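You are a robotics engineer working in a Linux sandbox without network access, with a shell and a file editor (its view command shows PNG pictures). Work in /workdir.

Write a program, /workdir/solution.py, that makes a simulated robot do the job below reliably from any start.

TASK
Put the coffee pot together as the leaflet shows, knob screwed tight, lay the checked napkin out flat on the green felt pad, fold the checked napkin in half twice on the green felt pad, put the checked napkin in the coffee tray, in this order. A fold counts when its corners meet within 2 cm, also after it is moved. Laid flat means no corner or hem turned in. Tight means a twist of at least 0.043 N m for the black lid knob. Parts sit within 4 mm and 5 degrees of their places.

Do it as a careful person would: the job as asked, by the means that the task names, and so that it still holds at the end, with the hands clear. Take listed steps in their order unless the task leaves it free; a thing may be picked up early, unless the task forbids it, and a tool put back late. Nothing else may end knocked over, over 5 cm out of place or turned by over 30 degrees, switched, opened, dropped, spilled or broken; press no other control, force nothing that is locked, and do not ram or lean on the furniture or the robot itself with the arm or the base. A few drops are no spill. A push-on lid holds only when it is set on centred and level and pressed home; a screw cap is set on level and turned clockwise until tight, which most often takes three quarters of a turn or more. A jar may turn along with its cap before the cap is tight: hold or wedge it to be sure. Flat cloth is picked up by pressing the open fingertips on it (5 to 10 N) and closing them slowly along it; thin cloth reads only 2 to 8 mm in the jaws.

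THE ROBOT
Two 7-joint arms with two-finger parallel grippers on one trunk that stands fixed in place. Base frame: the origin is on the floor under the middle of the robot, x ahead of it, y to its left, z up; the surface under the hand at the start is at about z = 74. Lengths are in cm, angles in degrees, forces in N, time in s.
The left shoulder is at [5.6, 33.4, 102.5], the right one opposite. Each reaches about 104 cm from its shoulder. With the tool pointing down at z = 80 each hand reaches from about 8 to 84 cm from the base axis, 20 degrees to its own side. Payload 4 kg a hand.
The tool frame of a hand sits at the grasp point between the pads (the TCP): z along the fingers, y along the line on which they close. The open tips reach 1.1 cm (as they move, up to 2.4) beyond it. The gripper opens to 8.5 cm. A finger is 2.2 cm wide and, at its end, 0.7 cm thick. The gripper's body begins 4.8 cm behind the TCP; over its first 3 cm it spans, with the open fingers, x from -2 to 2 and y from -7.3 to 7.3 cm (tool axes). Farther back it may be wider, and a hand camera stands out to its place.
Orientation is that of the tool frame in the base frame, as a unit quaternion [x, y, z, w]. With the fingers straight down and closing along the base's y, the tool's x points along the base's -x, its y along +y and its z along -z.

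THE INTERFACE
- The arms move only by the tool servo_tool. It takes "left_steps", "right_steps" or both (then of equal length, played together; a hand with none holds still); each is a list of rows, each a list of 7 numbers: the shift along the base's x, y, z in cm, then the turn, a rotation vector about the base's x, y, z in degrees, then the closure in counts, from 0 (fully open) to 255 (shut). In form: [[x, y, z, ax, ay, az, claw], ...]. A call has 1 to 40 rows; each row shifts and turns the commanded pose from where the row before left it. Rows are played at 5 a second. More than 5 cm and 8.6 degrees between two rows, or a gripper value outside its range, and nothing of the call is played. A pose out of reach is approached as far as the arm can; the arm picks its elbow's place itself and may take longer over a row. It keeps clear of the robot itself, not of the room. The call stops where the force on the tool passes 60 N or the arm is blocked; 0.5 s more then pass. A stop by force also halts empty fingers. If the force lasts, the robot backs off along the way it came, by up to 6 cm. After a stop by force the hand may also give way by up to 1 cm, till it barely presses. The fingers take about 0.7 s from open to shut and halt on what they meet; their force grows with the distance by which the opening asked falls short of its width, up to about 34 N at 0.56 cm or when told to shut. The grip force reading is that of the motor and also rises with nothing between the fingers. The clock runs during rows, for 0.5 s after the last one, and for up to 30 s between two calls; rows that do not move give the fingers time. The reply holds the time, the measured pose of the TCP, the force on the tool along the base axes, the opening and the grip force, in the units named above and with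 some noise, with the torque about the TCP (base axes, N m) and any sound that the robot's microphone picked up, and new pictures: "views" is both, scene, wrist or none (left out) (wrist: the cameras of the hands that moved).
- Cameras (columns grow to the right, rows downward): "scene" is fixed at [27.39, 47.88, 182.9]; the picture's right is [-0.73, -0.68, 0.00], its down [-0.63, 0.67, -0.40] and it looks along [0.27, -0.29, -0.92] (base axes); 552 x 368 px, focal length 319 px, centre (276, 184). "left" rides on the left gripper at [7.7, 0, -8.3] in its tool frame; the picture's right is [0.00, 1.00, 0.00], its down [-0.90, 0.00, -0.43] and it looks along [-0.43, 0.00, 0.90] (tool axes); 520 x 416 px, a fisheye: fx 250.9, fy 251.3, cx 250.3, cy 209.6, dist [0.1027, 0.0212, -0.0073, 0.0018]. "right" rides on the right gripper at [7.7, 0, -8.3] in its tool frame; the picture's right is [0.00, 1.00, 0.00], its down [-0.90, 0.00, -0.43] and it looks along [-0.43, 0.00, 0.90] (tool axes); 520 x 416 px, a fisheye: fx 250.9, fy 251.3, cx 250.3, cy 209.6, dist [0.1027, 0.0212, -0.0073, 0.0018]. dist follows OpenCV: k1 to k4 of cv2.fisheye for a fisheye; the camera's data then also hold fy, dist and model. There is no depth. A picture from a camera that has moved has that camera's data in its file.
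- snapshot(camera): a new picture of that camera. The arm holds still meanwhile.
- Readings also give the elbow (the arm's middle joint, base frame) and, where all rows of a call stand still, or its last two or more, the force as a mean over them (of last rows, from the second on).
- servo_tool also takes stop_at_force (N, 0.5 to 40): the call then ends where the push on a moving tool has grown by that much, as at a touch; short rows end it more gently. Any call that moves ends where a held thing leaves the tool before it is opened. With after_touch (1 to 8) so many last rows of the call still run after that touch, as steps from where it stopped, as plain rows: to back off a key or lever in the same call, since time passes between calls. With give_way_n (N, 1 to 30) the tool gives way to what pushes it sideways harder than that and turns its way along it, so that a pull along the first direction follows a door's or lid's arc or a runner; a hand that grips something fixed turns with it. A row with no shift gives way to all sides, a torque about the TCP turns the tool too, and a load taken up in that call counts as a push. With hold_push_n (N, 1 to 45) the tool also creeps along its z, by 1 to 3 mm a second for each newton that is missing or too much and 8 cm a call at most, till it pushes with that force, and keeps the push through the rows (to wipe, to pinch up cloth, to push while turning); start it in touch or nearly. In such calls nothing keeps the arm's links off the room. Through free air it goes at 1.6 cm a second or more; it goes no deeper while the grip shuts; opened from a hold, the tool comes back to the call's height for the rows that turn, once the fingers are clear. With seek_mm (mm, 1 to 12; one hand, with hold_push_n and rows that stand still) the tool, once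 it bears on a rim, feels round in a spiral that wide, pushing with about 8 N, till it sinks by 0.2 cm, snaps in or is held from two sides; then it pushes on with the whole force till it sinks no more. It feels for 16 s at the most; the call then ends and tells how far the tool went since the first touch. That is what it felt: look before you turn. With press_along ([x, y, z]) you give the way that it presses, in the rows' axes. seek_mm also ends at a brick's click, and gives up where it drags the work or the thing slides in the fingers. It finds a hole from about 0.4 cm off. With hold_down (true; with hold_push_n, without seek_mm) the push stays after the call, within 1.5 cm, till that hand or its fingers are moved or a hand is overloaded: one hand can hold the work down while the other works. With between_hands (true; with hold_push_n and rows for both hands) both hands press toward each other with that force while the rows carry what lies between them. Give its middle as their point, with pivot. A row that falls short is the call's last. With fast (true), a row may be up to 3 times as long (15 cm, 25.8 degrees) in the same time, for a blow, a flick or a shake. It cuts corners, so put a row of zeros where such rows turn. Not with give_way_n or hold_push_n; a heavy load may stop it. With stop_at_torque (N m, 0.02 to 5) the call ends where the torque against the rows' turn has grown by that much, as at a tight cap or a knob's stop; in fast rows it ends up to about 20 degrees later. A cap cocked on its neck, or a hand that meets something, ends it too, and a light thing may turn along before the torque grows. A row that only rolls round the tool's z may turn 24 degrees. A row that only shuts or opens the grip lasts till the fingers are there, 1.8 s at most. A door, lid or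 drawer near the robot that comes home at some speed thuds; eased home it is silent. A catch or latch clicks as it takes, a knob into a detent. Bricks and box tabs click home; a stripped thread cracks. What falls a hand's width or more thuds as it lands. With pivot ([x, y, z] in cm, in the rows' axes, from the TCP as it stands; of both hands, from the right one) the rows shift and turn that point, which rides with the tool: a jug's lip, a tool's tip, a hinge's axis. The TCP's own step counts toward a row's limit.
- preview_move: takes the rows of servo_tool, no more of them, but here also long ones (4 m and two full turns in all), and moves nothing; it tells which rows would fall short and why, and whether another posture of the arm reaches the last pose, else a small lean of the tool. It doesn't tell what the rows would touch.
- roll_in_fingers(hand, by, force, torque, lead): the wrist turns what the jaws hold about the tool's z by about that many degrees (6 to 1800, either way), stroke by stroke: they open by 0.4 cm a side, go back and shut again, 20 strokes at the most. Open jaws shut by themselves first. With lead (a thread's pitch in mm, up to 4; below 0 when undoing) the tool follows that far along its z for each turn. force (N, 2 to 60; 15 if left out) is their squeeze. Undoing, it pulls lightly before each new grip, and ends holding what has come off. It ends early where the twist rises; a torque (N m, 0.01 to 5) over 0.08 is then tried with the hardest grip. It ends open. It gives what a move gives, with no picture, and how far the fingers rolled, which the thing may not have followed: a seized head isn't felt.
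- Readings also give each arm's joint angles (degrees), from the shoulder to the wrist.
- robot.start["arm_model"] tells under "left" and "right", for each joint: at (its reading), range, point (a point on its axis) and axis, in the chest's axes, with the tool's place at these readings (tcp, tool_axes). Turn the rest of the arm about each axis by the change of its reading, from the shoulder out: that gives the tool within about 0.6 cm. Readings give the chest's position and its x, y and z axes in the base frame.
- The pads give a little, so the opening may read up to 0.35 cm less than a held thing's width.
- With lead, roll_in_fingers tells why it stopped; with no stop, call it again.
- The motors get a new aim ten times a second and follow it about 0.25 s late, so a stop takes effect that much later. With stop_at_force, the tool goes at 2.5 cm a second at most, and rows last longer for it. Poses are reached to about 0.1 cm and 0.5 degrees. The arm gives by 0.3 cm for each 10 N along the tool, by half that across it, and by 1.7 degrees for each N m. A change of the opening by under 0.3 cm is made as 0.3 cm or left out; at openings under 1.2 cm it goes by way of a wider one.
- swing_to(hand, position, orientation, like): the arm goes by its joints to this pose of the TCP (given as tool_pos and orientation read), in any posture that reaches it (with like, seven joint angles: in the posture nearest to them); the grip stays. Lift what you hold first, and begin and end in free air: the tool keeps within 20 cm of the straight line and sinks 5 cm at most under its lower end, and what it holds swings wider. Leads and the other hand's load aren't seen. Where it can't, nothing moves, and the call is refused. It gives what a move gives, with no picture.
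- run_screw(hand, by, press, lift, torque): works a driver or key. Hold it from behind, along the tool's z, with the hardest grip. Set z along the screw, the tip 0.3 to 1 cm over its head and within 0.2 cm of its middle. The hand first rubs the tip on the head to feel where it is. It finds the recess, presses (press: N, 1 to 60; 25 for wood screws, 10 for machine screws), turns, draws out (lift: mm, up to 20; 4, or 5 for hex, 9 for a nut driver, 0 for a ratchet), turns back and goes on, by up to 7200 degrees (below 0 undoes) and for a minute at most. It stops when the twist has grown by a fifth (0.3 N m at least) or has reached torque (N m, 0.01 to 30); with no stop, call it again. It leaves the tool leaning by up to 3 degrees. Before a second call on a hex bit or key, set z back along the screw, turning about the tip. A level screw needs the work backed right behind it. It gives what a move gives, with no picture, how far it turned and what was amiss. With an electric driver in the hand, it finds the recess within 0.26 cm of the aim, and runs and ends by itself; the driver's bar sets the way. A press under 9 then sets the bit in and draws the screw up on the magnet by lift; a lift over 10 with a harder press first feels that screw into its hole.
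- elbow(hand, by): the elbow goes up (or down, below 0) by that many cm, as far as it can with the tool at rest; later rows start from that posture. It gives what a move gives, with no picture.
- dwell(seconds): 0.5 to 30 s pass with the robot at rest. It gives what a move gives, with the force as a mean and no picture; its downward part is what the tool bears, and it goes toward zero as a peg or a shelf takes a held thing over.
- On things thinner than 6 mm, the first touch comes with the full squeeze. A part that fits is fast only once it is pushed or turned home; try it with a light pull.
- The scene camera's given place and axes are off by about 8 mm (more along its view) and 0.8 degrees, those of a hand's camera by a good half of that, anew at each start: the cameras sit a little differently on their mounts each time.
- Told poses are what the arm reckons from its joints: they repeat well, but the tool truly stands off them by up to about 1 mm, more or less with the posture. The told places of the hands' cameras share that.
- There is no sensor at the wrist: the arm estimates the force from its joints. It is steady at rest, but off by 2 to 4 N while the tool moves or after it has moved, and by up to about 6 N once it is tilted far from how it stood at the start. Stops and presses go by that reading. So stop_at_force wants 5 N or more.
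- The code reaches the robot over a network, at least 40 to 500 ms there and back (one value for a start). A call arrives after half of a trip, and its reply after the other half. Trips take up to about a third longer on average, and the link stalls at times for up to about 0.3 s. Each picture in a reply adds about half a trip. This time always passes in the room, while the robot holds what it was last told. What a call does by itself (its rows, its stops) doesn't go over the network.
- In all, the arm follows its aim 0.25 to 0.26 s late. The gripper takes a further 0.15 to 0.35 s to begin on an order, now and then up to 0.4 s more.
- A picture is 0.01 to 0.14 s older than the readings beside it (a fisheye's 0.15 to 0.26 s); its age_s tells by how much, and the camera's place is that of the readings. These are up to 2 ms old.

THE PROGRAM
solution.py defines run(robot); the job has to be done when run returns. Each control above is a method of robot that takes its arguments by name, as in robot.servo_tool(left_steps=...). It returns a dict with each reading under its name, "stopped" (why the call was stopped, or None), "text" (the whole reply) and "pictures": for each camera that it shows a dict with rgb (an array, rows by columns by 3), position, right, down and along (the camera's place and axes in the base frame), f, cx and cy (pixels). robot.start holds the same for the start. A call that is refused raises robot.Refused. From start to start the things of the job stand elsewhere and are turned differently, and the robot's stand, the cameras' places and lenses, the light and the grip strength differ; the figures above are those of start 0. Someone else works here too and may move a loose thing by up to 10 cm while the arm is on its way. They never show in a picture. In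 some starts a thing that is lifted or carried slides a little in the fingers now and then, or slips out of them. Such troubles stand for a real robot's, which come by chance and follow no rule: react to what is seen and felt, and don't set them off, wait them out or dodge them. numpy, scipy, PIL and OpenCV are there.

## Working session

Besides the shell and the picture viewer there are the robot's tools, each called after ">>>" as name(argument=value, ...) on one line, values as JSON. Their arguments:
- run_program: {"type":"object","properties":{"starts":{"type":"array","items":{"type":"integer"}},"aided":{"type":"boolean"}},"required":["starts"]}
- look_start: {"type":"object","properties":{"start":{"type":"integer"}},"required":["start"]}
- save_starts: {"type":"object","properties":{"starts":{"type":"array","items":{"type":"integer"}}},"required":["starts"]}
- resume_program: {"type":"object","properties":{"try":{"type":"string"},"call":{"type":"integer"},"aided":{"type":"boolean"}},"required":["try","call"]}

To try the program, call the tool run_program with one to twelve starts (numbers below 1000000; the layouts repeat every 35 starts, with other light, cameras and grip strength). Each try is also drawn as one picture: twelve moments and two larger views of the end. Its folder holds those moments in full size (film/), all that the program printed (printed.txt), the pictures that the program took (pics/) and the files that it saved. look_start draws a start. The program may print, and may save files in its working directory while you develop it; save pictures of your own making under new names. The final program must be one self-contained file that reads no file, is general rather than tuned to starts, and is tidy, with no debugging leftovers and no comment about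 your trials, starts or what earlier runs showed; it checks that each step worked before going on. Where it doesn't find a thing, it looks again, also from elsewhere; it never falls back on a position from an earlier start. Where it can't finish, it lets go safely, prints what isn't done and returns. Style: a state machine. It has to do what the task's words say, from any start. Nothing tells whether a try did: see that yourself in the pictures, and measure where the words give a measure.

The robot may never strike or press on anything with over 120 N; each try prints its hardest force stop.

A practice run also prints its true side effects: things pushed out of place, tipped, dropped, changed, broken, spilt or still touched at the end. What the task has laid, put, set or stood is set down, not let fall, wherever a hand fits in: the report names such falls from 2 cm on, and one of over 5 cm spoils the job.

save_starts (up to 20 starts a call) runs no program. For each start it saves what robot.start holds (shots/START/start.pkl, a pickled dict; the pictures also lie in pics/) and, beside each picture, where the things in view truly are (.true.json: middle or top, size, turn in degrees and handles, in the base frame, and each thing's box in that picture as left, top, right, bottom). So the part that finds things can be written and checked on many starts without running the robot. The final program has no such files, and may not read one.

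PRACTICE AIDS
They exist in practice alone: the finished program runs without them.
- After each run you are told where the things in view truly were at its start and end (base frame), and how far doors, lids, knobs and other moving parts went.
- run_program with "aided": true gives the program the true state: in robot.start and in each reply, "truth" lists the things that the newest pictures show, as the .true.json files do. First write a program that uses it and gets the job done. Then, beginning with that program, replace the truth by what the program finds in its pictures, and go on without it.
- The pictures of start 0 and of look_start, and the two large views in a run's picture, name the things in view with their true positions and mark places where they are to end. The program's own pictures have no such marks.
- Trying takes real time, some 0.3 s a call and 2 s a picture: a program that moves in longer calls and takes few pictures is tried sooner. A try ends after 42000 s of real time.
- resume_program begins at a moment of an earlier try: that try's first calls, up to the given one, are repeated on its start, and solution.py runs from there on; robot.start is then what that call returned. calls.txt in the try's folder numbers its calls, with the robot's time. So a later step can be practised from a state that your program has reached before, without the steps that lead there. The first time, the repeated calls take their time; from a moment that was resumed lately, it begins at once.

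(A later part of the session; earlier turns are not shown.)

>>> run_program(starts=[0,1,2,4,8,13,15,17], aided=true)

```text
start 0: the program ran to its end; ended at 294 s after 167 calls; force stops 0; side effects: none; picture: runs/021_start0/film.png
truly, at the start (base frame, cm): blue enamel pot middle [68.5, 41.0, 80.0], turned 4.0 degrees; filter chamber middle [67.9, 66.3, 78.0], turned -10.0 degrees; coffee tamper middle [57.4, 54.8, 76.7], turned -101.0 degrees; water sieve middle [46.2, 59.4, 74.9], turned 87.0 degrees; enamel lid middle [40.1, 39.5, 75.5], turned -43.0 degrees; black lid knob middle [46.9, 68.3, 75.1], turned 116.0 degrees; checked napkin middle [49.2, -12.9, 75.8], its own corners [[43.3, -4.1, 74.1], [40.6, -12.7, 74.6], [50.3, -15.0, 79.6], [51.6, -5.1, 74.1]], 20% lying open; green felt pad top [58.0, 15.3, 74.4], turned -90.0 degrees; coffee tray top [84.9, -15.4, 74.5], turned -112.0 degrees
truly, at the end (base frame, cm): blue enamel pot middle [68.5, 41.0, 80.0], turned 4.0 degrees; filter chamber middle [68.7, 41.1, 88.6], turned -32.0 degrees; water sieve middle [68.6, 41.2, 91.9], turned 66.0 degrees; enamel lid middle [53.8, 19.2, 75.9], turned 63.0 degrees; black lid knob middle [53.8, 19.2, 78.3], turned 75.0 degrees; checked napkin middle [49.2, -12.9, 75.8], its own corners [[43.3, -4.1, 74.1], [40.6, -12.7, 74.6], [50.3, -15.0, 79.6], [51.6, -5.1, 74.1]], 20% lying open; green felt pad top [58.0, 15.3, 74.4], turned -90.0 degrees; coffee tray top [84.9, -15.4, 74.5], turned -112.0 degrees; leaflet middle [90.6, 41.9, 87.3], turned -91.0 degrees
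offer: the pot is not where it was
pick: the knob is not where it was
Not done: putting the coffee pot together

start 1: the program ran to its end; ended at 217 s after 134 calls; force stops 0; side effects: none; picture: runs/021_start1/film.png
truly, at the start (base frame, cm): blue enamel pot middle [65.6, 41.9, 80.0], turned -3.0 degrees; filter chamber middle [72.8, 59.4, 78.0], turned 3.0 degrees; coffee tamper middle [58.7, 53.6, 76.7], turned -78.0 degrees; water sieve middle [44.7, 63.5, 74.9], turned 30.0 degrees; enamel lid middle [44.8, 42.1, 75.5], turned -172.0 degrees; black lid knob middle [55.6, 72.8, 75.1], turned -65.0 degrees; checked napkin middle [49.9, -21.1, 75.7], its own corners [[43.6, -12.6, 74.4], [40.6, -18.7, 75.1], [61.1, -23.3, 74.1], [53.5, -15.2, 74.1]], 23% lying open; green felt pad top [58.0, 15.3, 74.4], turned -90.0 degrees; coffee tray top [83.2, -15.6, 74.5], turned -86.0 degrees
truly, at the end (base frame, cm): blue enamel pot middle [65.6, 41.9, 80.0], turned -3.0 degrees; filter chamber middle [66.0, 42.0, 88.6], turned 10.0 degrees; water sieve middle [66.0, 41.9, 91.9], turned 2.0 degrees; enamel lid middle [62.5, 41.3, 94.4], turned 142.0 degrees; black lid knob middle [55.6, 72.8, 75.1], turned -65.0 degrees; checked napkin middle [49.9, -21.1, 75.7], its own corners [[43.6, -12.6, 74.4], [40.6, -18.7, 75.1], [61.1, -23.3, 74.1], [53.5, -15.2, 74.1]], 23% lying open; green felt pad top [58.0, 15.3, 74.4], turned -90.0 degrees; coffee tray top [83.2, -15.6, 74.5], turned -86.0 degrees
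seat: stopped in row 6 (left hand): the held thing left the tool; the commanded pose is now the measured one
Not done: putting the coffee pot together

start 2: the program ran to its end; ended at 508 s after 228 calls; force stops 0; side effects: none; picture: runs/021_start2/film.png
truly, at the start (base frame, cm): blue enamel pot middle [73.8, 36.0, 80.0], turned 4.0 degrees; filter chamber middle [73.4, 59.9, 78.0], turned 114.0 degrees; coffee tamper middle [58.1, 40.0, 76.7], turned -81.0 degrees; water sieve middle [55.2, 61.4, 74.9], turned -57.0 degrees; enamel lid middle [46.5, 34.7, 75.5], turned 156.0 degrees; black lid knob middle [70.5, 48.4, 75.1], turned -158.0 degrees; checked napkin middle [56.4, -25.2, 75.9], its own corners [[50.4, -14.8, 74.1], [46.7, -23.6, 74.9], [62.7, -26.1, 75.9], [57.3, -21.1, 74.4]], 20% lying open; green felt pad top [63.0, 10.3, 74.4], turned -90.0 degrees; coffee tray top [82.4, -24.2, 74.5], turned -65.0 degrees; coffee tray middle [82.4, -24.2, 75.5], turned -65.0 degrees
truly, at the end (base frame, cm): blue enamel pot middle [71.9, 35.4, 80.0], turned 5.0 degrees; filter chamber middle [72.3, 35.4, 88.6], turned 111.0 degrees; enamel lid middle [72.4, 35.4, 93.5], turned 14.0 degrees; black lid knob middle [72.4, 35.4, 95.7], turned 99.0 degrees; checked napkin middle [56.4, -25.2, 75.9], its own corners [[50.4, -14.8, 74.1], [46.7, -23.6, 74.9], [62.7, -26.1, 75.9], [57.3, -21.1, 74.4]], 20% lying open; green felt pad top [63.0, 10.3, 74.4], turned -90.0 degrees; coffee tray top [82.4, -24.2, 74.5], turned -65.0 degrees
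screw: the move fell short
pick: the knob is not where it was
pick: the knob is not where it was
pick: no clear way for the left hand
pick: the knob is not where it was
pick: the knob is not where it was
pick: the knob is not where it was
pick: the knob is not where it was
Not done: putting the coffee pot together

start 4: the program ran to its end; ended at 260 s after 144 calls; force stops 0; side effects: none; picture: runs/021_start4/film.png
truly, at the start (base frame, cm): blue enamel pot middle [62.9, 25.7, 80.0], turned 3.0 degrees; filter chamber middle [74.4, 39.5, 78.0], turned -179.0 degrees; coffee tamper middle [64.3, 53.5, 76.7], turned -34.0 degrees; water sieve middle [44.0, 41.1, 74.9], turned 82.0 degrees; enamel lid middle [44.2, 28.9, 75.5], turned -4.0 degrees; black lid knob middle [60.3, 38.9, 75.1], turned -51.0 degrees; checked napkin middle [48.8, -38.3, 75.7], its own corners [[39.8, -28.1, 77.2], [38.9, -34.6, 75.0], [57.0, -41.7, 74.1], [51.0, -33.8, 74.7]], 25% lying open; green felt pad top [58.0, 0.3, 74.4], turned -90.0 degrees; coffee tray top [80.2, -31.1, 74.5], turned -54.0 degrees
truly, at the end (base frame, cm): blue enamel pot middle [57.8, 25.6, 80.0], turned 4.0 degrees; filter chamber middle [54.0, 4.3, 78.4], turned 25.0 degrees; coffee tamper middle [64.3, 53.5, 76.7], turned -34.0 degrees; water sieve middle [44.0, 41.1, 74.9], turned 82.0 degrees; enamel lid middle [44.2, 28.9, 75.5], turned -4.0 degrees; black lid knob middle [60.3, 38.9, 75.1], turned -51.0 degrees; checked napkin middle [48.8, -38.3, 75.7], its own corners [[39.8, -28.1, 77.2], [38.9, -34.6, 75.0], [57.0, -41.7, 74.1], [51.0, -33.8, 74.7]], 25% lying open; green felt pad top [58.0, 0.3, 74.4], turned -90.0 degrees; coffee tray top [80.2, -31.1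, 74.5], turned -54.0 degrees; leaflet middle [93.4, 16.3, 87.3], turned -99.0 degrees
offer: the pot is not where it was
offer: the pot is not where it was
offer: the pot is not where it was
offer: the pot is not where it was
offer: the pot is not where it was
offer: the pot is not where it was
offer: the pot is not where it was
offer: the pot is not where it was
Not done: putting the coffee pot together

start 8: the program ran to its end; ended at 201 s after 96 calls; force stops 0; side effects: dp tamper is still touched; picture: runs/021_start8/film.png
truly, at the start (base frame, cm): blue enamel pot middle [70.8, 23.2, 80.0], turned 0.0 degrees; filter chamber middle [67.5, 35.0, 78.0], turned -90.0 degrees; coffee tamper middle [74.7, 47.2, 76.7], turned 142.0 degrees; water sieve middle [50.7, 42.6, 74.9], turned 95.0 degrees; enamel lid middle [52.0, 21.6, 75.5], turned -84.0 degrees; black lid knob middle [51.5, 30.7, 75.1], turned 150.0 degrees; checked napkin middle [51.8, -40.8, 75.6], its own corners [[45.0, -32.5, 74.1], [41.5, -40.5, 75.0], [62.3, -44.3, 74.2], [52.2, -35.5, 74.8]], 23% lying open; green felt pad top [58.0, -4.7, 74.4], turned -90.0 degrees; coffee tray top [87.5, -28.6, 74.5], turned -118.0 degrees
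truly, at the end (base frame, cm): blue enamel pot middle [70.8, 23.2, 80.0], turned 1.0 degrees; filter chamber middle [71.0, 23.2, 88.6], turned -101.0 degrees; coffee tamper middle [70.8, 23.3, 94.8], turned 127.0 degrees; water sieve middle [50.7, 42.6, 74.9], turned 95.0 degrees; enamel lid middle [52.0, 21.6, 75.5], turned -84.0 degrees; black lid knob middle [51.5, 30.7, 75.1], turned 150.0 degrees; checked napkin middle [51.8, -40.8, 75.6], its own corners [[45.0, -32.5, 74.1], [41.5, -40.5, 75.0], [62.3, -44.3, 74.2], [52.2, -35.5, 74.8]], 23% lying open; green felt pad top [58.0, -4.7, 74.4], turned -90.0 degrees; coffee tray top [87.5, -28.6, 74.5], turned -118.0 degrees; leaflet middle [95.0, 14.0, 87.3], turned -91.0 degrees
Not done: putting the coffee pot together

start 13: the program ran to its end; ended at 383 s after 145 calls; force stops 0; side effects: none; picture: runs/021_start13/film.png
truly, at the start (base frame, cm): blue enamel pot middle [63.7, 44.4, 80.0], turned -17.0 degrees; filter chamber middle [73.7, 63.9, 78.0], turned 22.0 degrees; coffee tamper middle [54.6, 68.2, 76.7], turned -154.0 degrees; water sieve middle [44.7, 54.9, 74.9], turned -95.0 degrees; enamel lid middle [43.6, 42.0, 75.5], turned 95.0 degrees; black lid knob middle [55.3, 58.0, 75.1], turned 154.0 degrees; checked napkin middle [51.6, -18.9, 75.7], its own corners [[46.5, -10.7, 74.1], [41.6, -17.0, 75.5], [56.3, -21.3, 74.1], [54.8, -14.6, 74.1]], 24% lying open; green felt pad top [58.0, 15.3, 74.4], turned -90.0 degrees; coffee tray top [74.3, -21.2, 74.5], turned -93.0 degrees
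truly, at the end (base frame, cm): blue enamel pot middle [63.7, 44.4, 80.0], turned -17.0 degrees; filter chamber middle [64.0, 44.3, 88.6], turned 46.0 degrees; enamel lid middle [64.0, 44.1, 93.5], turned -84.0 degrees; black lid knob middle [64.0, 44.1, 95.7], turned 7.0 degrees; checked napkin middle [51.6, -18.9, 75.7], its own corners [[46.5, -10.7, 74.1], [41.6, -17.0, 75.5], [56.3, -21.3, 74.1], [54.8, -14.6, 74.1]], 24% lying open; green felt pad top [58.0, 15.3, 74.4], turned -90.0 degrees; coffee tray top [74.3, -21.2, 74.5], turned -93.0 degrees; coffee tray middle [74.3, -21.2, 75.5], turned -93.0 degrees

start 15: the program ran to its end; ended at 267 s after 176 calls; force stops 0; side effects: none; picture: runs/021_start15/film.png
truly, at the start (base frame, cm): blue enamel pot middle [66.5, 32.0, 80.0], turned 174.0 degrees; filter chamber middle [69.5, 45.6, 78.0], turned -89.0 degrees; coffee tamper middle [42.1, 45.3, 76.7], turned -6.0 degrees; water sieve middle [56.1, 52.1, 74.9], turned 142.0 degrees; enamel lid middle [44.5, 28.3, 75.5], turned -124.0 degrees; black lid knob middle [74.5, 57.0, 75.1], turned -22.0 degrees; checked napkin middle [48.4, -28.6, 75.8], its own corners [[40.6, -19.2, 74.1], [37.6, -28.3, 74.1], [56.3, -29.8, 74.1], [48.0, -24.2, 75.7]], 26% lying open; green felt pad top [58.0, 5.3, 74.4], turned -90.0 degrees; coffee tray top [89.0, -19.6, 74.5], turned -99.0 degrees
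truly, at the end (base frame, cm): blue enamel pot middle [66.5, 32.0, 80.0], turned 174.0 degrees; filter chamber middle [66.2, 32.1, 88.6], turned -101.0 degrees; water sieve middle [66.1, 32.1, 91.9], turned 121.0 degrees; enamel lid middle [53.8, 9.3, 75.9], turned 4.0 degrees; black lid knob middle [53.8, 9.3, 78.3], turned -15.0 degrees; checked napkin middle [48.4, -28.6, 75.8], its own corners [[40.6, -19.2, 74.1], [37.6, -28.3, 74.1], [56.3, -29.8, 74.1], [48.0, -24.2, 75.7]], 26% lying open; green felt pad top [58.0, 5.3, 74.4], turned -90.0 degrees; coffee tray top [89.0, -19.6, 74.5], turned -99.0 degrees
offer: the pot is not where it was
pick: the knob is not where it was
Not done: putting the coffee pot together

start 17: the program ran to its end; ended at 360 s after 143 calls; force stops 0; side effects: none; picture: runs/021_start17/film.png
truly, at the start (base frame, cm): blue enamel pot middle [65.5, 29.9, 80.1], turned -178.0 degrees; filter chamber middle [50.5, 47.7, 78.0], turned 176.0 degrees; coffee tamper middle [72.4, 46.0, 76.7], turned -47.0 degrees; water sieve middle [70.3, 60.0, 74.9], turned 90.0 degrees; enamel lid middle [44.5, 30.9, 75.5], turned 14.0 degrees; black lid knob middle [61.5, 39.9, 75.1], turned -170.0 degrees; checked napkin middle [50.1, -22.1, 75.9], its own corners [[45.6, -11.6, 74.5], [42.9, -19.5, 75.1], [47.4, -23.9, 78.1], [55.0, -15.7, 74.1]], 21% lying open; green felt pad top [58.0, 5.3, 74.4], turned -90.0 degrees; coffee tray top [74.8, -31.8, 74.5], turned -84.0 degrees
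truly, at the end (base frame, cm): blue enamel pot middle [65.5, 30.0, 80.0], turned -178.0 degrees; filter chamber middle [65.3, 30.0, 88.6], turned 157.0 degrees; enamel lid middle [65.4, 30.1, 93.5], turned -166.0 degrees; black lid knob middle [65.4, 30.1, 95.7], turned -49.0 degrees; checked napkin middle [50.1, -22.1, 75.9], its own corners [[45.6, -11.6, 74.5], [42.9, -19.5, 75.1], [47.4, -23.9, 78.1], [55.0, -15.7, 74.1]], 21% lying open; green felt pad top [58.0, 5.3, 74.4], turned -90.0 degrees; coffee tray top [74.8, -31.8, 74.5], turned -84.0 degrees; coffee tray middle [74.8, -31.8, 75.5], turned -84.0 degrees
```

```bash
cd /workdir; wc -l src/*; cat dev/mk.sh; cat src/a_geom.py src/b_view.py
```

```text
   68 src/a_geom.py
  141 src/b_view.py
  214 src/c_arm.py
   69 src/d_table.py
  134 src/e_parts.py
  386 src/m_job.py
    8 src/y_run.py
   57 src/z_dev.py
 1077 total
#!/bin/bash
# usage: mk.sh [experiment files]  -> dev build of solution.py
cd /workdir; cat $(ls src/[a-y]_*.py) "$@" src/z_dev.py > solution.py; cat $(ls src/[a-y]_*.py) > dev/lib.py; python3 -m py_compile solution.py && wc -l solution.py
"""Puts the coffee pot together, then spreads, folds and stows the checked napkin.

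Lengths are in cm, angles in degrees, forces in N, all in the robot's base frame.
The file runs from the ground up: geometry, cameras, arms, perception, and last the
state machine that does the job.
"""
import itertools
from collections import Counter, namedtuple

import cv2
import numpy as np
from scipy import ndimage
from scipy.optimize import least_squares
from scipy.spatial.transform import Rotation

TABLE = 74.0
PAD_TOP = TABLE + 0.4
UP = np.array([0.0, 0.0, 1.0])


# ---------------------------------------------------------------- geometry

def norm(v):
    return np.linalg.norm(v, axis=-1)


def unit(v):
    v = np.asarray(v, float)
    return v / (norm(v)[..., None] + 1e-12)


def heading(angle):
    """Unit vector(s) in the plane."""
    return np.stack([np.cos(np.radians(angle)), np.sin(np.radians(angle))], -1)


def bearing(v):
    v = np.asarray(v, float)
    return np.degrees(np.arctan2(v[..., 1], v[..., 0]))


def wrap(angle, period=360.0):
    return (angle + period / 2) % period - period / 2


def at(xy, z):
    """The point(s) over xy at height z."""
    xy = np.asarray(xy, float)[..., :2]
    return np.concatenate([xy, np.broadcast_to(z, xy.shape[:-1])[..., None]], -1)


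def turn(rotvec):
    return Rotation.from_rotvec(rotvec, degrees=True).as_matrix()


def rotvec_of(matrix):
    return Rotation.from_matrix(matrix).as_rotvec(degrees=True)


def attitude(yaw, lean=(0.0, 0.0)):
    """Tool axes with the camera toward yaw and the fingers swung from straight down by lean."""
    return turn([lean[1], -lean[0], 0.0]) @ turn(UP * yaw) @ np.diag([1.0, -1.0, -1.0])


def yaw_and_lean(axes):
    """Inverse of attitude."""
    lean = unit(axes[:2, 2]) * np.degrees(np.arccos(np.clip(-axes[2, 2], -1, 1)))
    return float(bearing(turn([-lean[1], lean[0], 0.0]) @ axes[:, 0])), lean


# ---------------------------------------------------------------- the hand and its camera

OPEN, SHUT = 8.53, 0.0
CAMERA_AT = np.array([7.7, 0.0, -8.3])

Goal = namedtuple("Goal", "pos axes gap", defaults=(None, None, None))


def tip_length(gap):
    """How far the fingertips reach beyond the TCP: they swing on links of 5.7 cm."""
    return 2.4 - 5.715 + np.sqrt(5.715 ** 2 - (gap / 2 - 0.62) ** 2)


def box_points(xs, ys, zs, count=3):
    return np.array(list(itertools.product(*(np.linspace(*span, count) for span in (xs, ys, zs)))))


def gripper_solids(gap, count=3):
    """Convex pieces of the gripper as points in the tool frame: body, fingertips, fingers and links."""
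    half, tip = gap / 2, tip_length(gap)
    solids = [box_points((-3.2, 3.2), (-4.0, 4.0), (-12.0, -7.0), count)]
    for side in ([1, 1, 1], [1, -1, 1]):
        knuckle = box_points((-1.5, 1.5), (half, half + 3.0), (tip - 5.8, tip - 4.2), count)
        solids += [side * box_points((-1.1, 1.1), (half, half + 0.8), (tip - 4.0, tip), count),
                   side * np.r_[box_points((-1.1, 1.1), (half, half + 1.4), (tip - 2.5, tip - 1.5), count), knuckle],
                   side * np.r_[box_points((-2.0, 2.0), (0.6, 6.8), (-9.5, -8.0), count), knuckle]]
    return solids


class View:
    """A picture from a hand's fisheye camera, with the correction of that camera's mount."""

    def __init__(self, picture, arm):
        self.rgb = np.ascontiguousarray(picture["rgb"], np.uint8)
        self.focal = np.array([picture["f"], picture["fy"]])
        self.middle = np.array([picture["cx"], picture["cy"]]) - 0.5
        self.lens = np.r_[np.array(picture["dist"])[::-1], 1.0]
        u, _, v = np.linalg.svd(np.c_[picture["right"], picture["down"], picture["along"]])
        self.told = np.array(picture["position"], float), u @ v
        self.tool = Goal(arm.pos, arm.axes, arm.gap)
        self.remount(arm.mount)
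        self.mask_hand(4 if arm.mount.any() else 20)

    def remount(self, mount):
        """mount: shift (cm) and turn (degrees) of the camera from its told place, in its own axes."""
        origin, axes = self.told
        self.origin, self.axes = origin + axes @ mount[:3], axes @ turn(mount[3:])

    def mask_hand(self, margin):
        """Marks the pixels that show the room and not the camera's own gripper."""
        self.free = np.zeros(self.rgb.shape[:2], np.uint8)
        cv2.circle(self.free, tuple(map(int, self.middle)), int(1.17 * self.focal[0]), 1, -1)
        for solid in gripper_solids(self.tool.gap, 4):
            hull = cv2.convexHull(self.project(self.tool.pos + solid @ self.tool.axes.T).astype(np.int32))
            cv2.fillConvexPoly(self.free, hull, 0)
            cv2.polylines(self.free, [hull], True, 0, 2 * margin)

    def project(self, points):
        local = (np.asarray(points, float) - self.origin) @ self.axes
        off_axis = norm(local[..., :2]) + 1e-9
        angle = np.minimum(np.arctan2(off_axis, local[..., 2]), 1.5)
        radius = angle * np.polyval(self.lens, angle ** 2)
        return local[..., :2] * (radius / off_axis)[..., None] * self.focal + self.middle

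    def rays(self, pixels):
        flat = (np.asarray(pixels, float) - self.middle) / self.focal
        angles = np.linspace(0, 1.5, 1500)
        angle = np.interp(norm(flat), angles * np.polyval(self.lens, angles ** 2), angles)
        return np.concatenate([unit(flat) * np.sin(angle)[..., None], np.cos(angle)[..., None]], -1) @ self.axes.T

    def on_plane(self, pixels, z):
        rays = self.rays(pixels)
        return self.origin + rays * ((z - self.origin[2]) / rays[..., 2])[..., None]

    def colours(self, points):
        """The colours at a two-dimensional array of points, and which of them are in sight."""
        pixels = self.project(points).astype(np.float32)
        rgb = cv2.remap(self.rgb.astype(np.float32), pixels, None, cv2.INTER_LINEAR, borderMode=cv2.BORDER_REPLICATE)
        return rgb, cv2.remap(self.free, pixels, None, cv2.INTER_NEAREST) > 0


class Chart:
    """A square raster over the table: rows run along x, columns along y."""

    def __init__(self, centre, half, cell):
        self.cell = cell
        self.corner = np.asarray(centre, float)[:2] - half
        self.xy = self.place(np.moveaxis(np.indices((int(2 * half / cell) + 1,) * 2), 0, -1))

    def place(self, index):
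        return self.corner + np.asarray(index) * self.cell

    def read(self, layer, xy):
        """A layer's values at the given places; zero beyond the chart."""
        index = (np.asarray(xy)[..., :2] - self.corner) / self.cell
        values = ndimage.map_coordinates(np.asarray(layer, np.float32), index.reshape(-1, 2).T, order=1)
        return values.reshape(index.shape[:-1])

    def blur(self, layer, sigma):
        return cv2.GaussianBlur(np.asarray(layer, np.float32), (0, 0), sigma / self.cell)

    def depth(self, mask):
        """How far inside the mask each cell lies."""
        return self.cell * cv2.distanceTransform(mask.astype(np.uint8), cv2.DIST_L2, 5)

    def peak(self, layer):
        index = np.unravel_index(np.argmax(layer), layer.shape)
        return self.place(index), float(layer[index])


def lightness(rgb):
    return np.log(rgb.mean(-1) + 15)


def blueness(rgb):
    return (rgb[..., 2] - rgb[..., 0]) / (rgb[..., 2] + rgb[..., 0] + 30)


def greenness(rgb):
    return (rgb[..., 1] - np.maximum(rgb[..., 0], rgb[..., 2] * 0.9)) / (rgb[..., 1] + 20)


def largest(mask):
    labels, count = ndimage.label(mask)
    return labels == 1 + np.argmax(np.bincount(labels.ravel(), minlength=2)[1:]) if count else mask


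def falling_edges(view, points, outward, reach, feature, least):
    """Pixels where the feature drops most along short lines through the points, and which lines have one."""
    offsets = np.linspace(-reach, reach, 41)
    rgb, seen = view.colours(points[:, None] + offsets[:, None] * outward[:, None])
    pixel = norm(points.mean(0) - view.origin) / view.focal[0]
    sigma = max(0.8 * pixel / (offsets[1] - offsets[0]), 0.7)
    drop = -2.5 * sigma * ndimage.gaussian_filter1d(feature(rgb), sigma, axis=1, order=1, mode="nearest")
    best = np.argmax(drop[:, 1:-1], 1) + 1
    before, top, after = (drop[np.arange(len(best)), best + k] for k in (-1, 0, 1))
    fine = best + np.clip(0.5 * (after - before) / np.maximum(2 * top - before - after, 1e-9), -1, 1)
    found = seen.all(1) & (top > least) & (top >= before) & (top >= after)
    return view.project(points + np.interp(fine, range(41), offsets)[:, None] * outward), found
```

```bash
cd /workdir; cat src/c_arm.py
```

```text
# ---------------------------------------------------------------- arms

WRIST_AND_CAMERA = np.concatenate([box_points((5.0, 10.3), (-2.5, 2.5), (-13.0, -7.0)),
                                   box_points((4.0, 8.0), (-4.5, 4.5), (-22.0, -15.0))]
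                                  + [at(4.6 * heading(np.arange(0, 360, 45)), z) for z in range(-35, -10, 4)])


class Trouble(Exception):
    """A step did not go as planned."""


def counts(gap):
    return float(np.clip(255 * (1 - gap / OPEN), 0, 255))


class Arm:
    """One arm's latest readings, and what it can reach."""

    def __init__(self, name, start):
        self.name = name
        self.side = 1 if name == "left" else -1
        model = start["arm_model"][name]
        joints = np.array(model["point"], float)
        self.shoulder = np.array(start["chest position"]) + at(joints[0], joints[1][2])
        self.upper, self.fore = norm(joints[3] - joints[1]), norm(joints[5] - joints[3])
        self.hand = norm(np.array(model["tcp"]) - joints[5])
        self.mount = np.zeros(6)
        self.read(start)
        self.asked_gap = self.gap if start[name + "_grip_force"] < 5 else SHUT

    def read(self, reply):
        self.pos = np.array(reply[self.name + "_tool_pos"], float)
        self.axes = Rotation.from_quat(reply[self.name + "_orientation"]).as_matrix()
        self.force = np.array(reply[self.name + "_contact_force"], float)
        self.torque = np.array(reply[self.name + "_torque"], float)
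        self.gap = reply[self.name + "_finger_gap"]
        self.joints = np.array(reply[self.name + "_joint angles"], float)

    @property
    def goal(self):
        return Goal(self.pos, self.axes, self.asked_gap)

    def outward(self, point):
        return unit(np.asarray(point)[:2] - self.shoulder[:2])

    def unwound(self, yaw, pos):
        """The same yaw, within the half turn that the wrist has on either side."""
        middle = bearing(self.outward(pos))
        return middle + wrap(yaw - middle)

    def forearm(self, goal):
        """Where elbow and wrist are at the goal, with the elbow up."""
        wrist = goal.pos - self.hand * goal.axes[:, 2]
        span = wrist - self.shoulder
        along = (norm(span) ** 2 + self.upper ** 2 - self.fore ** 2) / (2 * norm(span))
        lift = np.cross(unit(span), unit(np.cross(UP, span)))
        return self.shoulder + along * unit(span) + np.sqrt(max(self.upper ** 2 - along ** 2, 0)) * lift, wrist

    def slack(self, goal):
        """Margin to the arm's nearest limit; 3 degrees count as 1 cm."""
        elbow, wrist = self.forearm(goal)
        span = wrist - self.shoulder
        forearm = unit(wrist - elbow) @ goal.axes
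        bend, roll = np.degrees(np.arccos(np.clip(forearm[2], -1, 1))), abs(bearing(forearm))
        return min(self.upper + self.fore - 0.5 - norm(span), norm(span) - 26, norm(span[:2]) - 18,
                   (113 - bend) / 3, (bend - 12) / 3, (165 - roll) / 3)

    def outline(self, goal, load=None):
        """Points on forearm and hand at the goal, and on the load, which is given in the tool frame."""
        local = np.concatenate(gripper_solids(goal.gap) + [WRIST_AND_CAMERA] + ([] if load is None else [load]))
        forearm = np.linspace(*self.forearm(goal), 7)[:, None] + 4.5 * np.r_[np.eye(3), -np.eye(3)]
        return np.r_[goal.pos + local @ goal.axes.T, forearm.reshape(-1, 3)]

    def within_reach(self, goal):
        """The goal, drawn in toward the shoulder if the arm is too short for it."""
        span = goal.pos - self.hand * goal.axes[:, 2] - self.shoulder
        level = np.sqrt(max((self.upper + self.fore - 1.0) ** 2 - span[2] ** 2, 0))
        return goal._replace(pos=goal.pos - at(unit(span[:2]), 0) * max(norm(span[:2]) - level, 0))


def goals_between(arm, start, goal, count):
    """Even steps from one full goal to another, turning the way that the wrist allows."""
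    ends = []
    for end in (start, goal):
        yaw, lean = yaw_and_lean(end.axes)
        ends.append(np.r_[end.pos, arm.unwound(yaw, end.pos), lean, end.gap])
    return [Goal(step[:3], attitude(step[3], step[4:6]), step[6]) for step in np.linspace(*ends, count + 1)]


def rows_between(arm, start, goal, count):
    return [[*map(float, then.pos - now.pos), *map(float, rotvec_of(then.axes @ now.axes.T)), counts(then.gap)]
            for now, then in itertools.pairwise(goals_between(arm, start, goal, count))]


class Room:
    """What the hands must keep clear of: upright cylinders, and the leaflet that leans behind the pad."""

    def __init__(self):
        self.pad = None
        self.posts = {}

    def ground(self, xy):
        return PAD_TOP if self.pad.beyond(xy) < 0 else TABLE

    def clearance(self, points, ignore=()):
        least = 10.0
        for name, posts in self.posts.items():
            for xy, radius, top in () if name in ignore else posts:
                aside, above = norm(points[:, :2] - xy[:2]) - radius, points[:, 2] - top
                least = min(least, np.maximum(aside, above).min())
        if self.pad is not None:
            x, y, z = (points - at(self.pad.centre, TABLE)).T
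            least = min(least, np.max([25 + 0.35 * z - x, np.abs(y - 18) - 30, z - 27], 0).min())
        return least


class Rig:
    """The robot's controls, in terms of goals in the base frame."""

    def __init__(self, robot):
        self.robot = robot
        self.room = Room()
        self.left, self.right = self.arms = Arm("left", robot.start), Arm("right", robot.start)

    def other(self, arm):
        return self.right if arm is self.left else self.left

    def call(self, control, **arguments):
        reply = getattr(self.robot, control)(**arguments)
        for arm in self.arms:
            arm.read(reply)
        return reply

    def play(self, rows, **options):
        """Plays {arm: rows}; returns why the robot stopped early, or None."""
        for first in range(0, len(next(iter(rows.values()))), 40):
            batch = {arm: own[first:first + 40] for arm, own in rows.items()}
            reply = self.call("servo_tool", **{arm.name + "_steps": own for arm, own in batch.items()}, **options)
            for arm, own in batch.items():
                arm.asked_gap = OPEN * (1 - own[-1][6] / 255)
            if reply["stopped"]:
                return reply["stopped"]
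        return None

    def move(self, paths, step=4.5, rest=0, **options):
        """Leads each arm of {arm: goals} through its goals, in step; what a goal leaves out stays."""
        now = {arm: arm.goal for arm in paths}
        rows = {arm: [] for arm in paths}
        for goals in zip(*paths.values()):
            then = {arm: Goal(*(old if new is None else new for old, new in zip(now[arm], goal)))
                    for arm, goal in zip(paths, goals)}
            trial = np.concatenate([rows_between(arm, now[arm], then[arm], 4) for arm in paths])
            count = int(4 * max(norm(trial[:, :3]).max() / step, norm(trial[:, 3:6]).max() / 8.0)) + 1
            for arm in paths:
                rows[arm] += rows_between(arm, now[arm], then[arm], count)
            now = then
        for arm in paths:
            rows[arm] += [[0.0] * 6 + [counts(now[arm].gap)]] * rest
        stopped = self.play(rows, **options)
        if not stopped and any(norm(arm.pos - now[arm].pos) > 1.0 for arm in paths):
            return "the move fell short"
        return stopped

    def go(self, paths, **options):
        """A move that has to arrive."""
        stopped = self.move(paths, **options)
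        if stopped:
            raise Trouble(stopped)

    def route(self, arm, goal, load=None, ignore=()):
        """Goals that lead up, across and down to the goal, as low as what stands between allows."""
        def margin(here):
            return min(self.room.clearance(arm.outline(here, load), ignore), arm.slack(here) + 2, 2.0)

        def worst(start, end):
            return min(map(margin, goals_between(arm, start, end, 5 + int(norm(end.pos - start.pos) / 3))))

        start = arm.goal
        if margin(goal) > 0.3 and arm.slack(goal) > -0.6:
            for height in min(start.pos[2], goal.pos[2]) + np.arange(0, 40, 3.0):
                first, second = (arm.within_reach(end._replace(pos=at(end.pos, max(end.pos[2], height))))
                                 for end in (start, goal))
                if (worst(first, second) > max(min(margin(start), margin(goal)) - 0.3, 0.3)
                        and worst(start, first) > min(margin(start) - 0.3, 0.5) and worst(second, goal) > 0.3):
                    return [first, second, goal]
        raise Trouble("no clear way for the %s hand" % arm.name)

    def travel(self, arm, goal, load=None, ignore=(), step=4.5):
        self.go({arm: self.route(arm, goal, load, ignore)}, step=step, rest=2)

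    def look(self, arm, goal):
        self.travel(arm, arm.within_reach(goal))
        return self.picture(arm)

    def grip(self, arm, gap):
        return self.play({arm: [[0.0] * 6 + [counts(gap)]]})

    def swing(self, arm, goal):
        """Goes by the joints to the goal, with the elbow up and the wrist in the middle of its range."""
        self.call("swing_to", hand=arm.name, position=[float(c) for c in goal.pos],
                  orientation=[float(c) for c in Rotation.from_matrix(goal.axes).as_quat()],
                  like=[0, 10, 0, 90, 0, 60, 0])

    def picture(self, arm):
        return View(self.robot.snapshot(camera=arm.name)["pictures"][arm.name], arm)


def viewpoint(target, distance, yaw=0.0, lean=None):
    """A goal that shows the target in the middle of the part of the picture that the fingers leave free."""
    axes = attitude(yaw, 14 * heading(yaw) if lean is None else lean)
    sight = np.array([-np.sin(np.radians(14)), 0.0, np.cos(np.radians(14))])
    return Goal(target - axes @ (CAMERA_AT + distance * sight), axes, OPEN)
```

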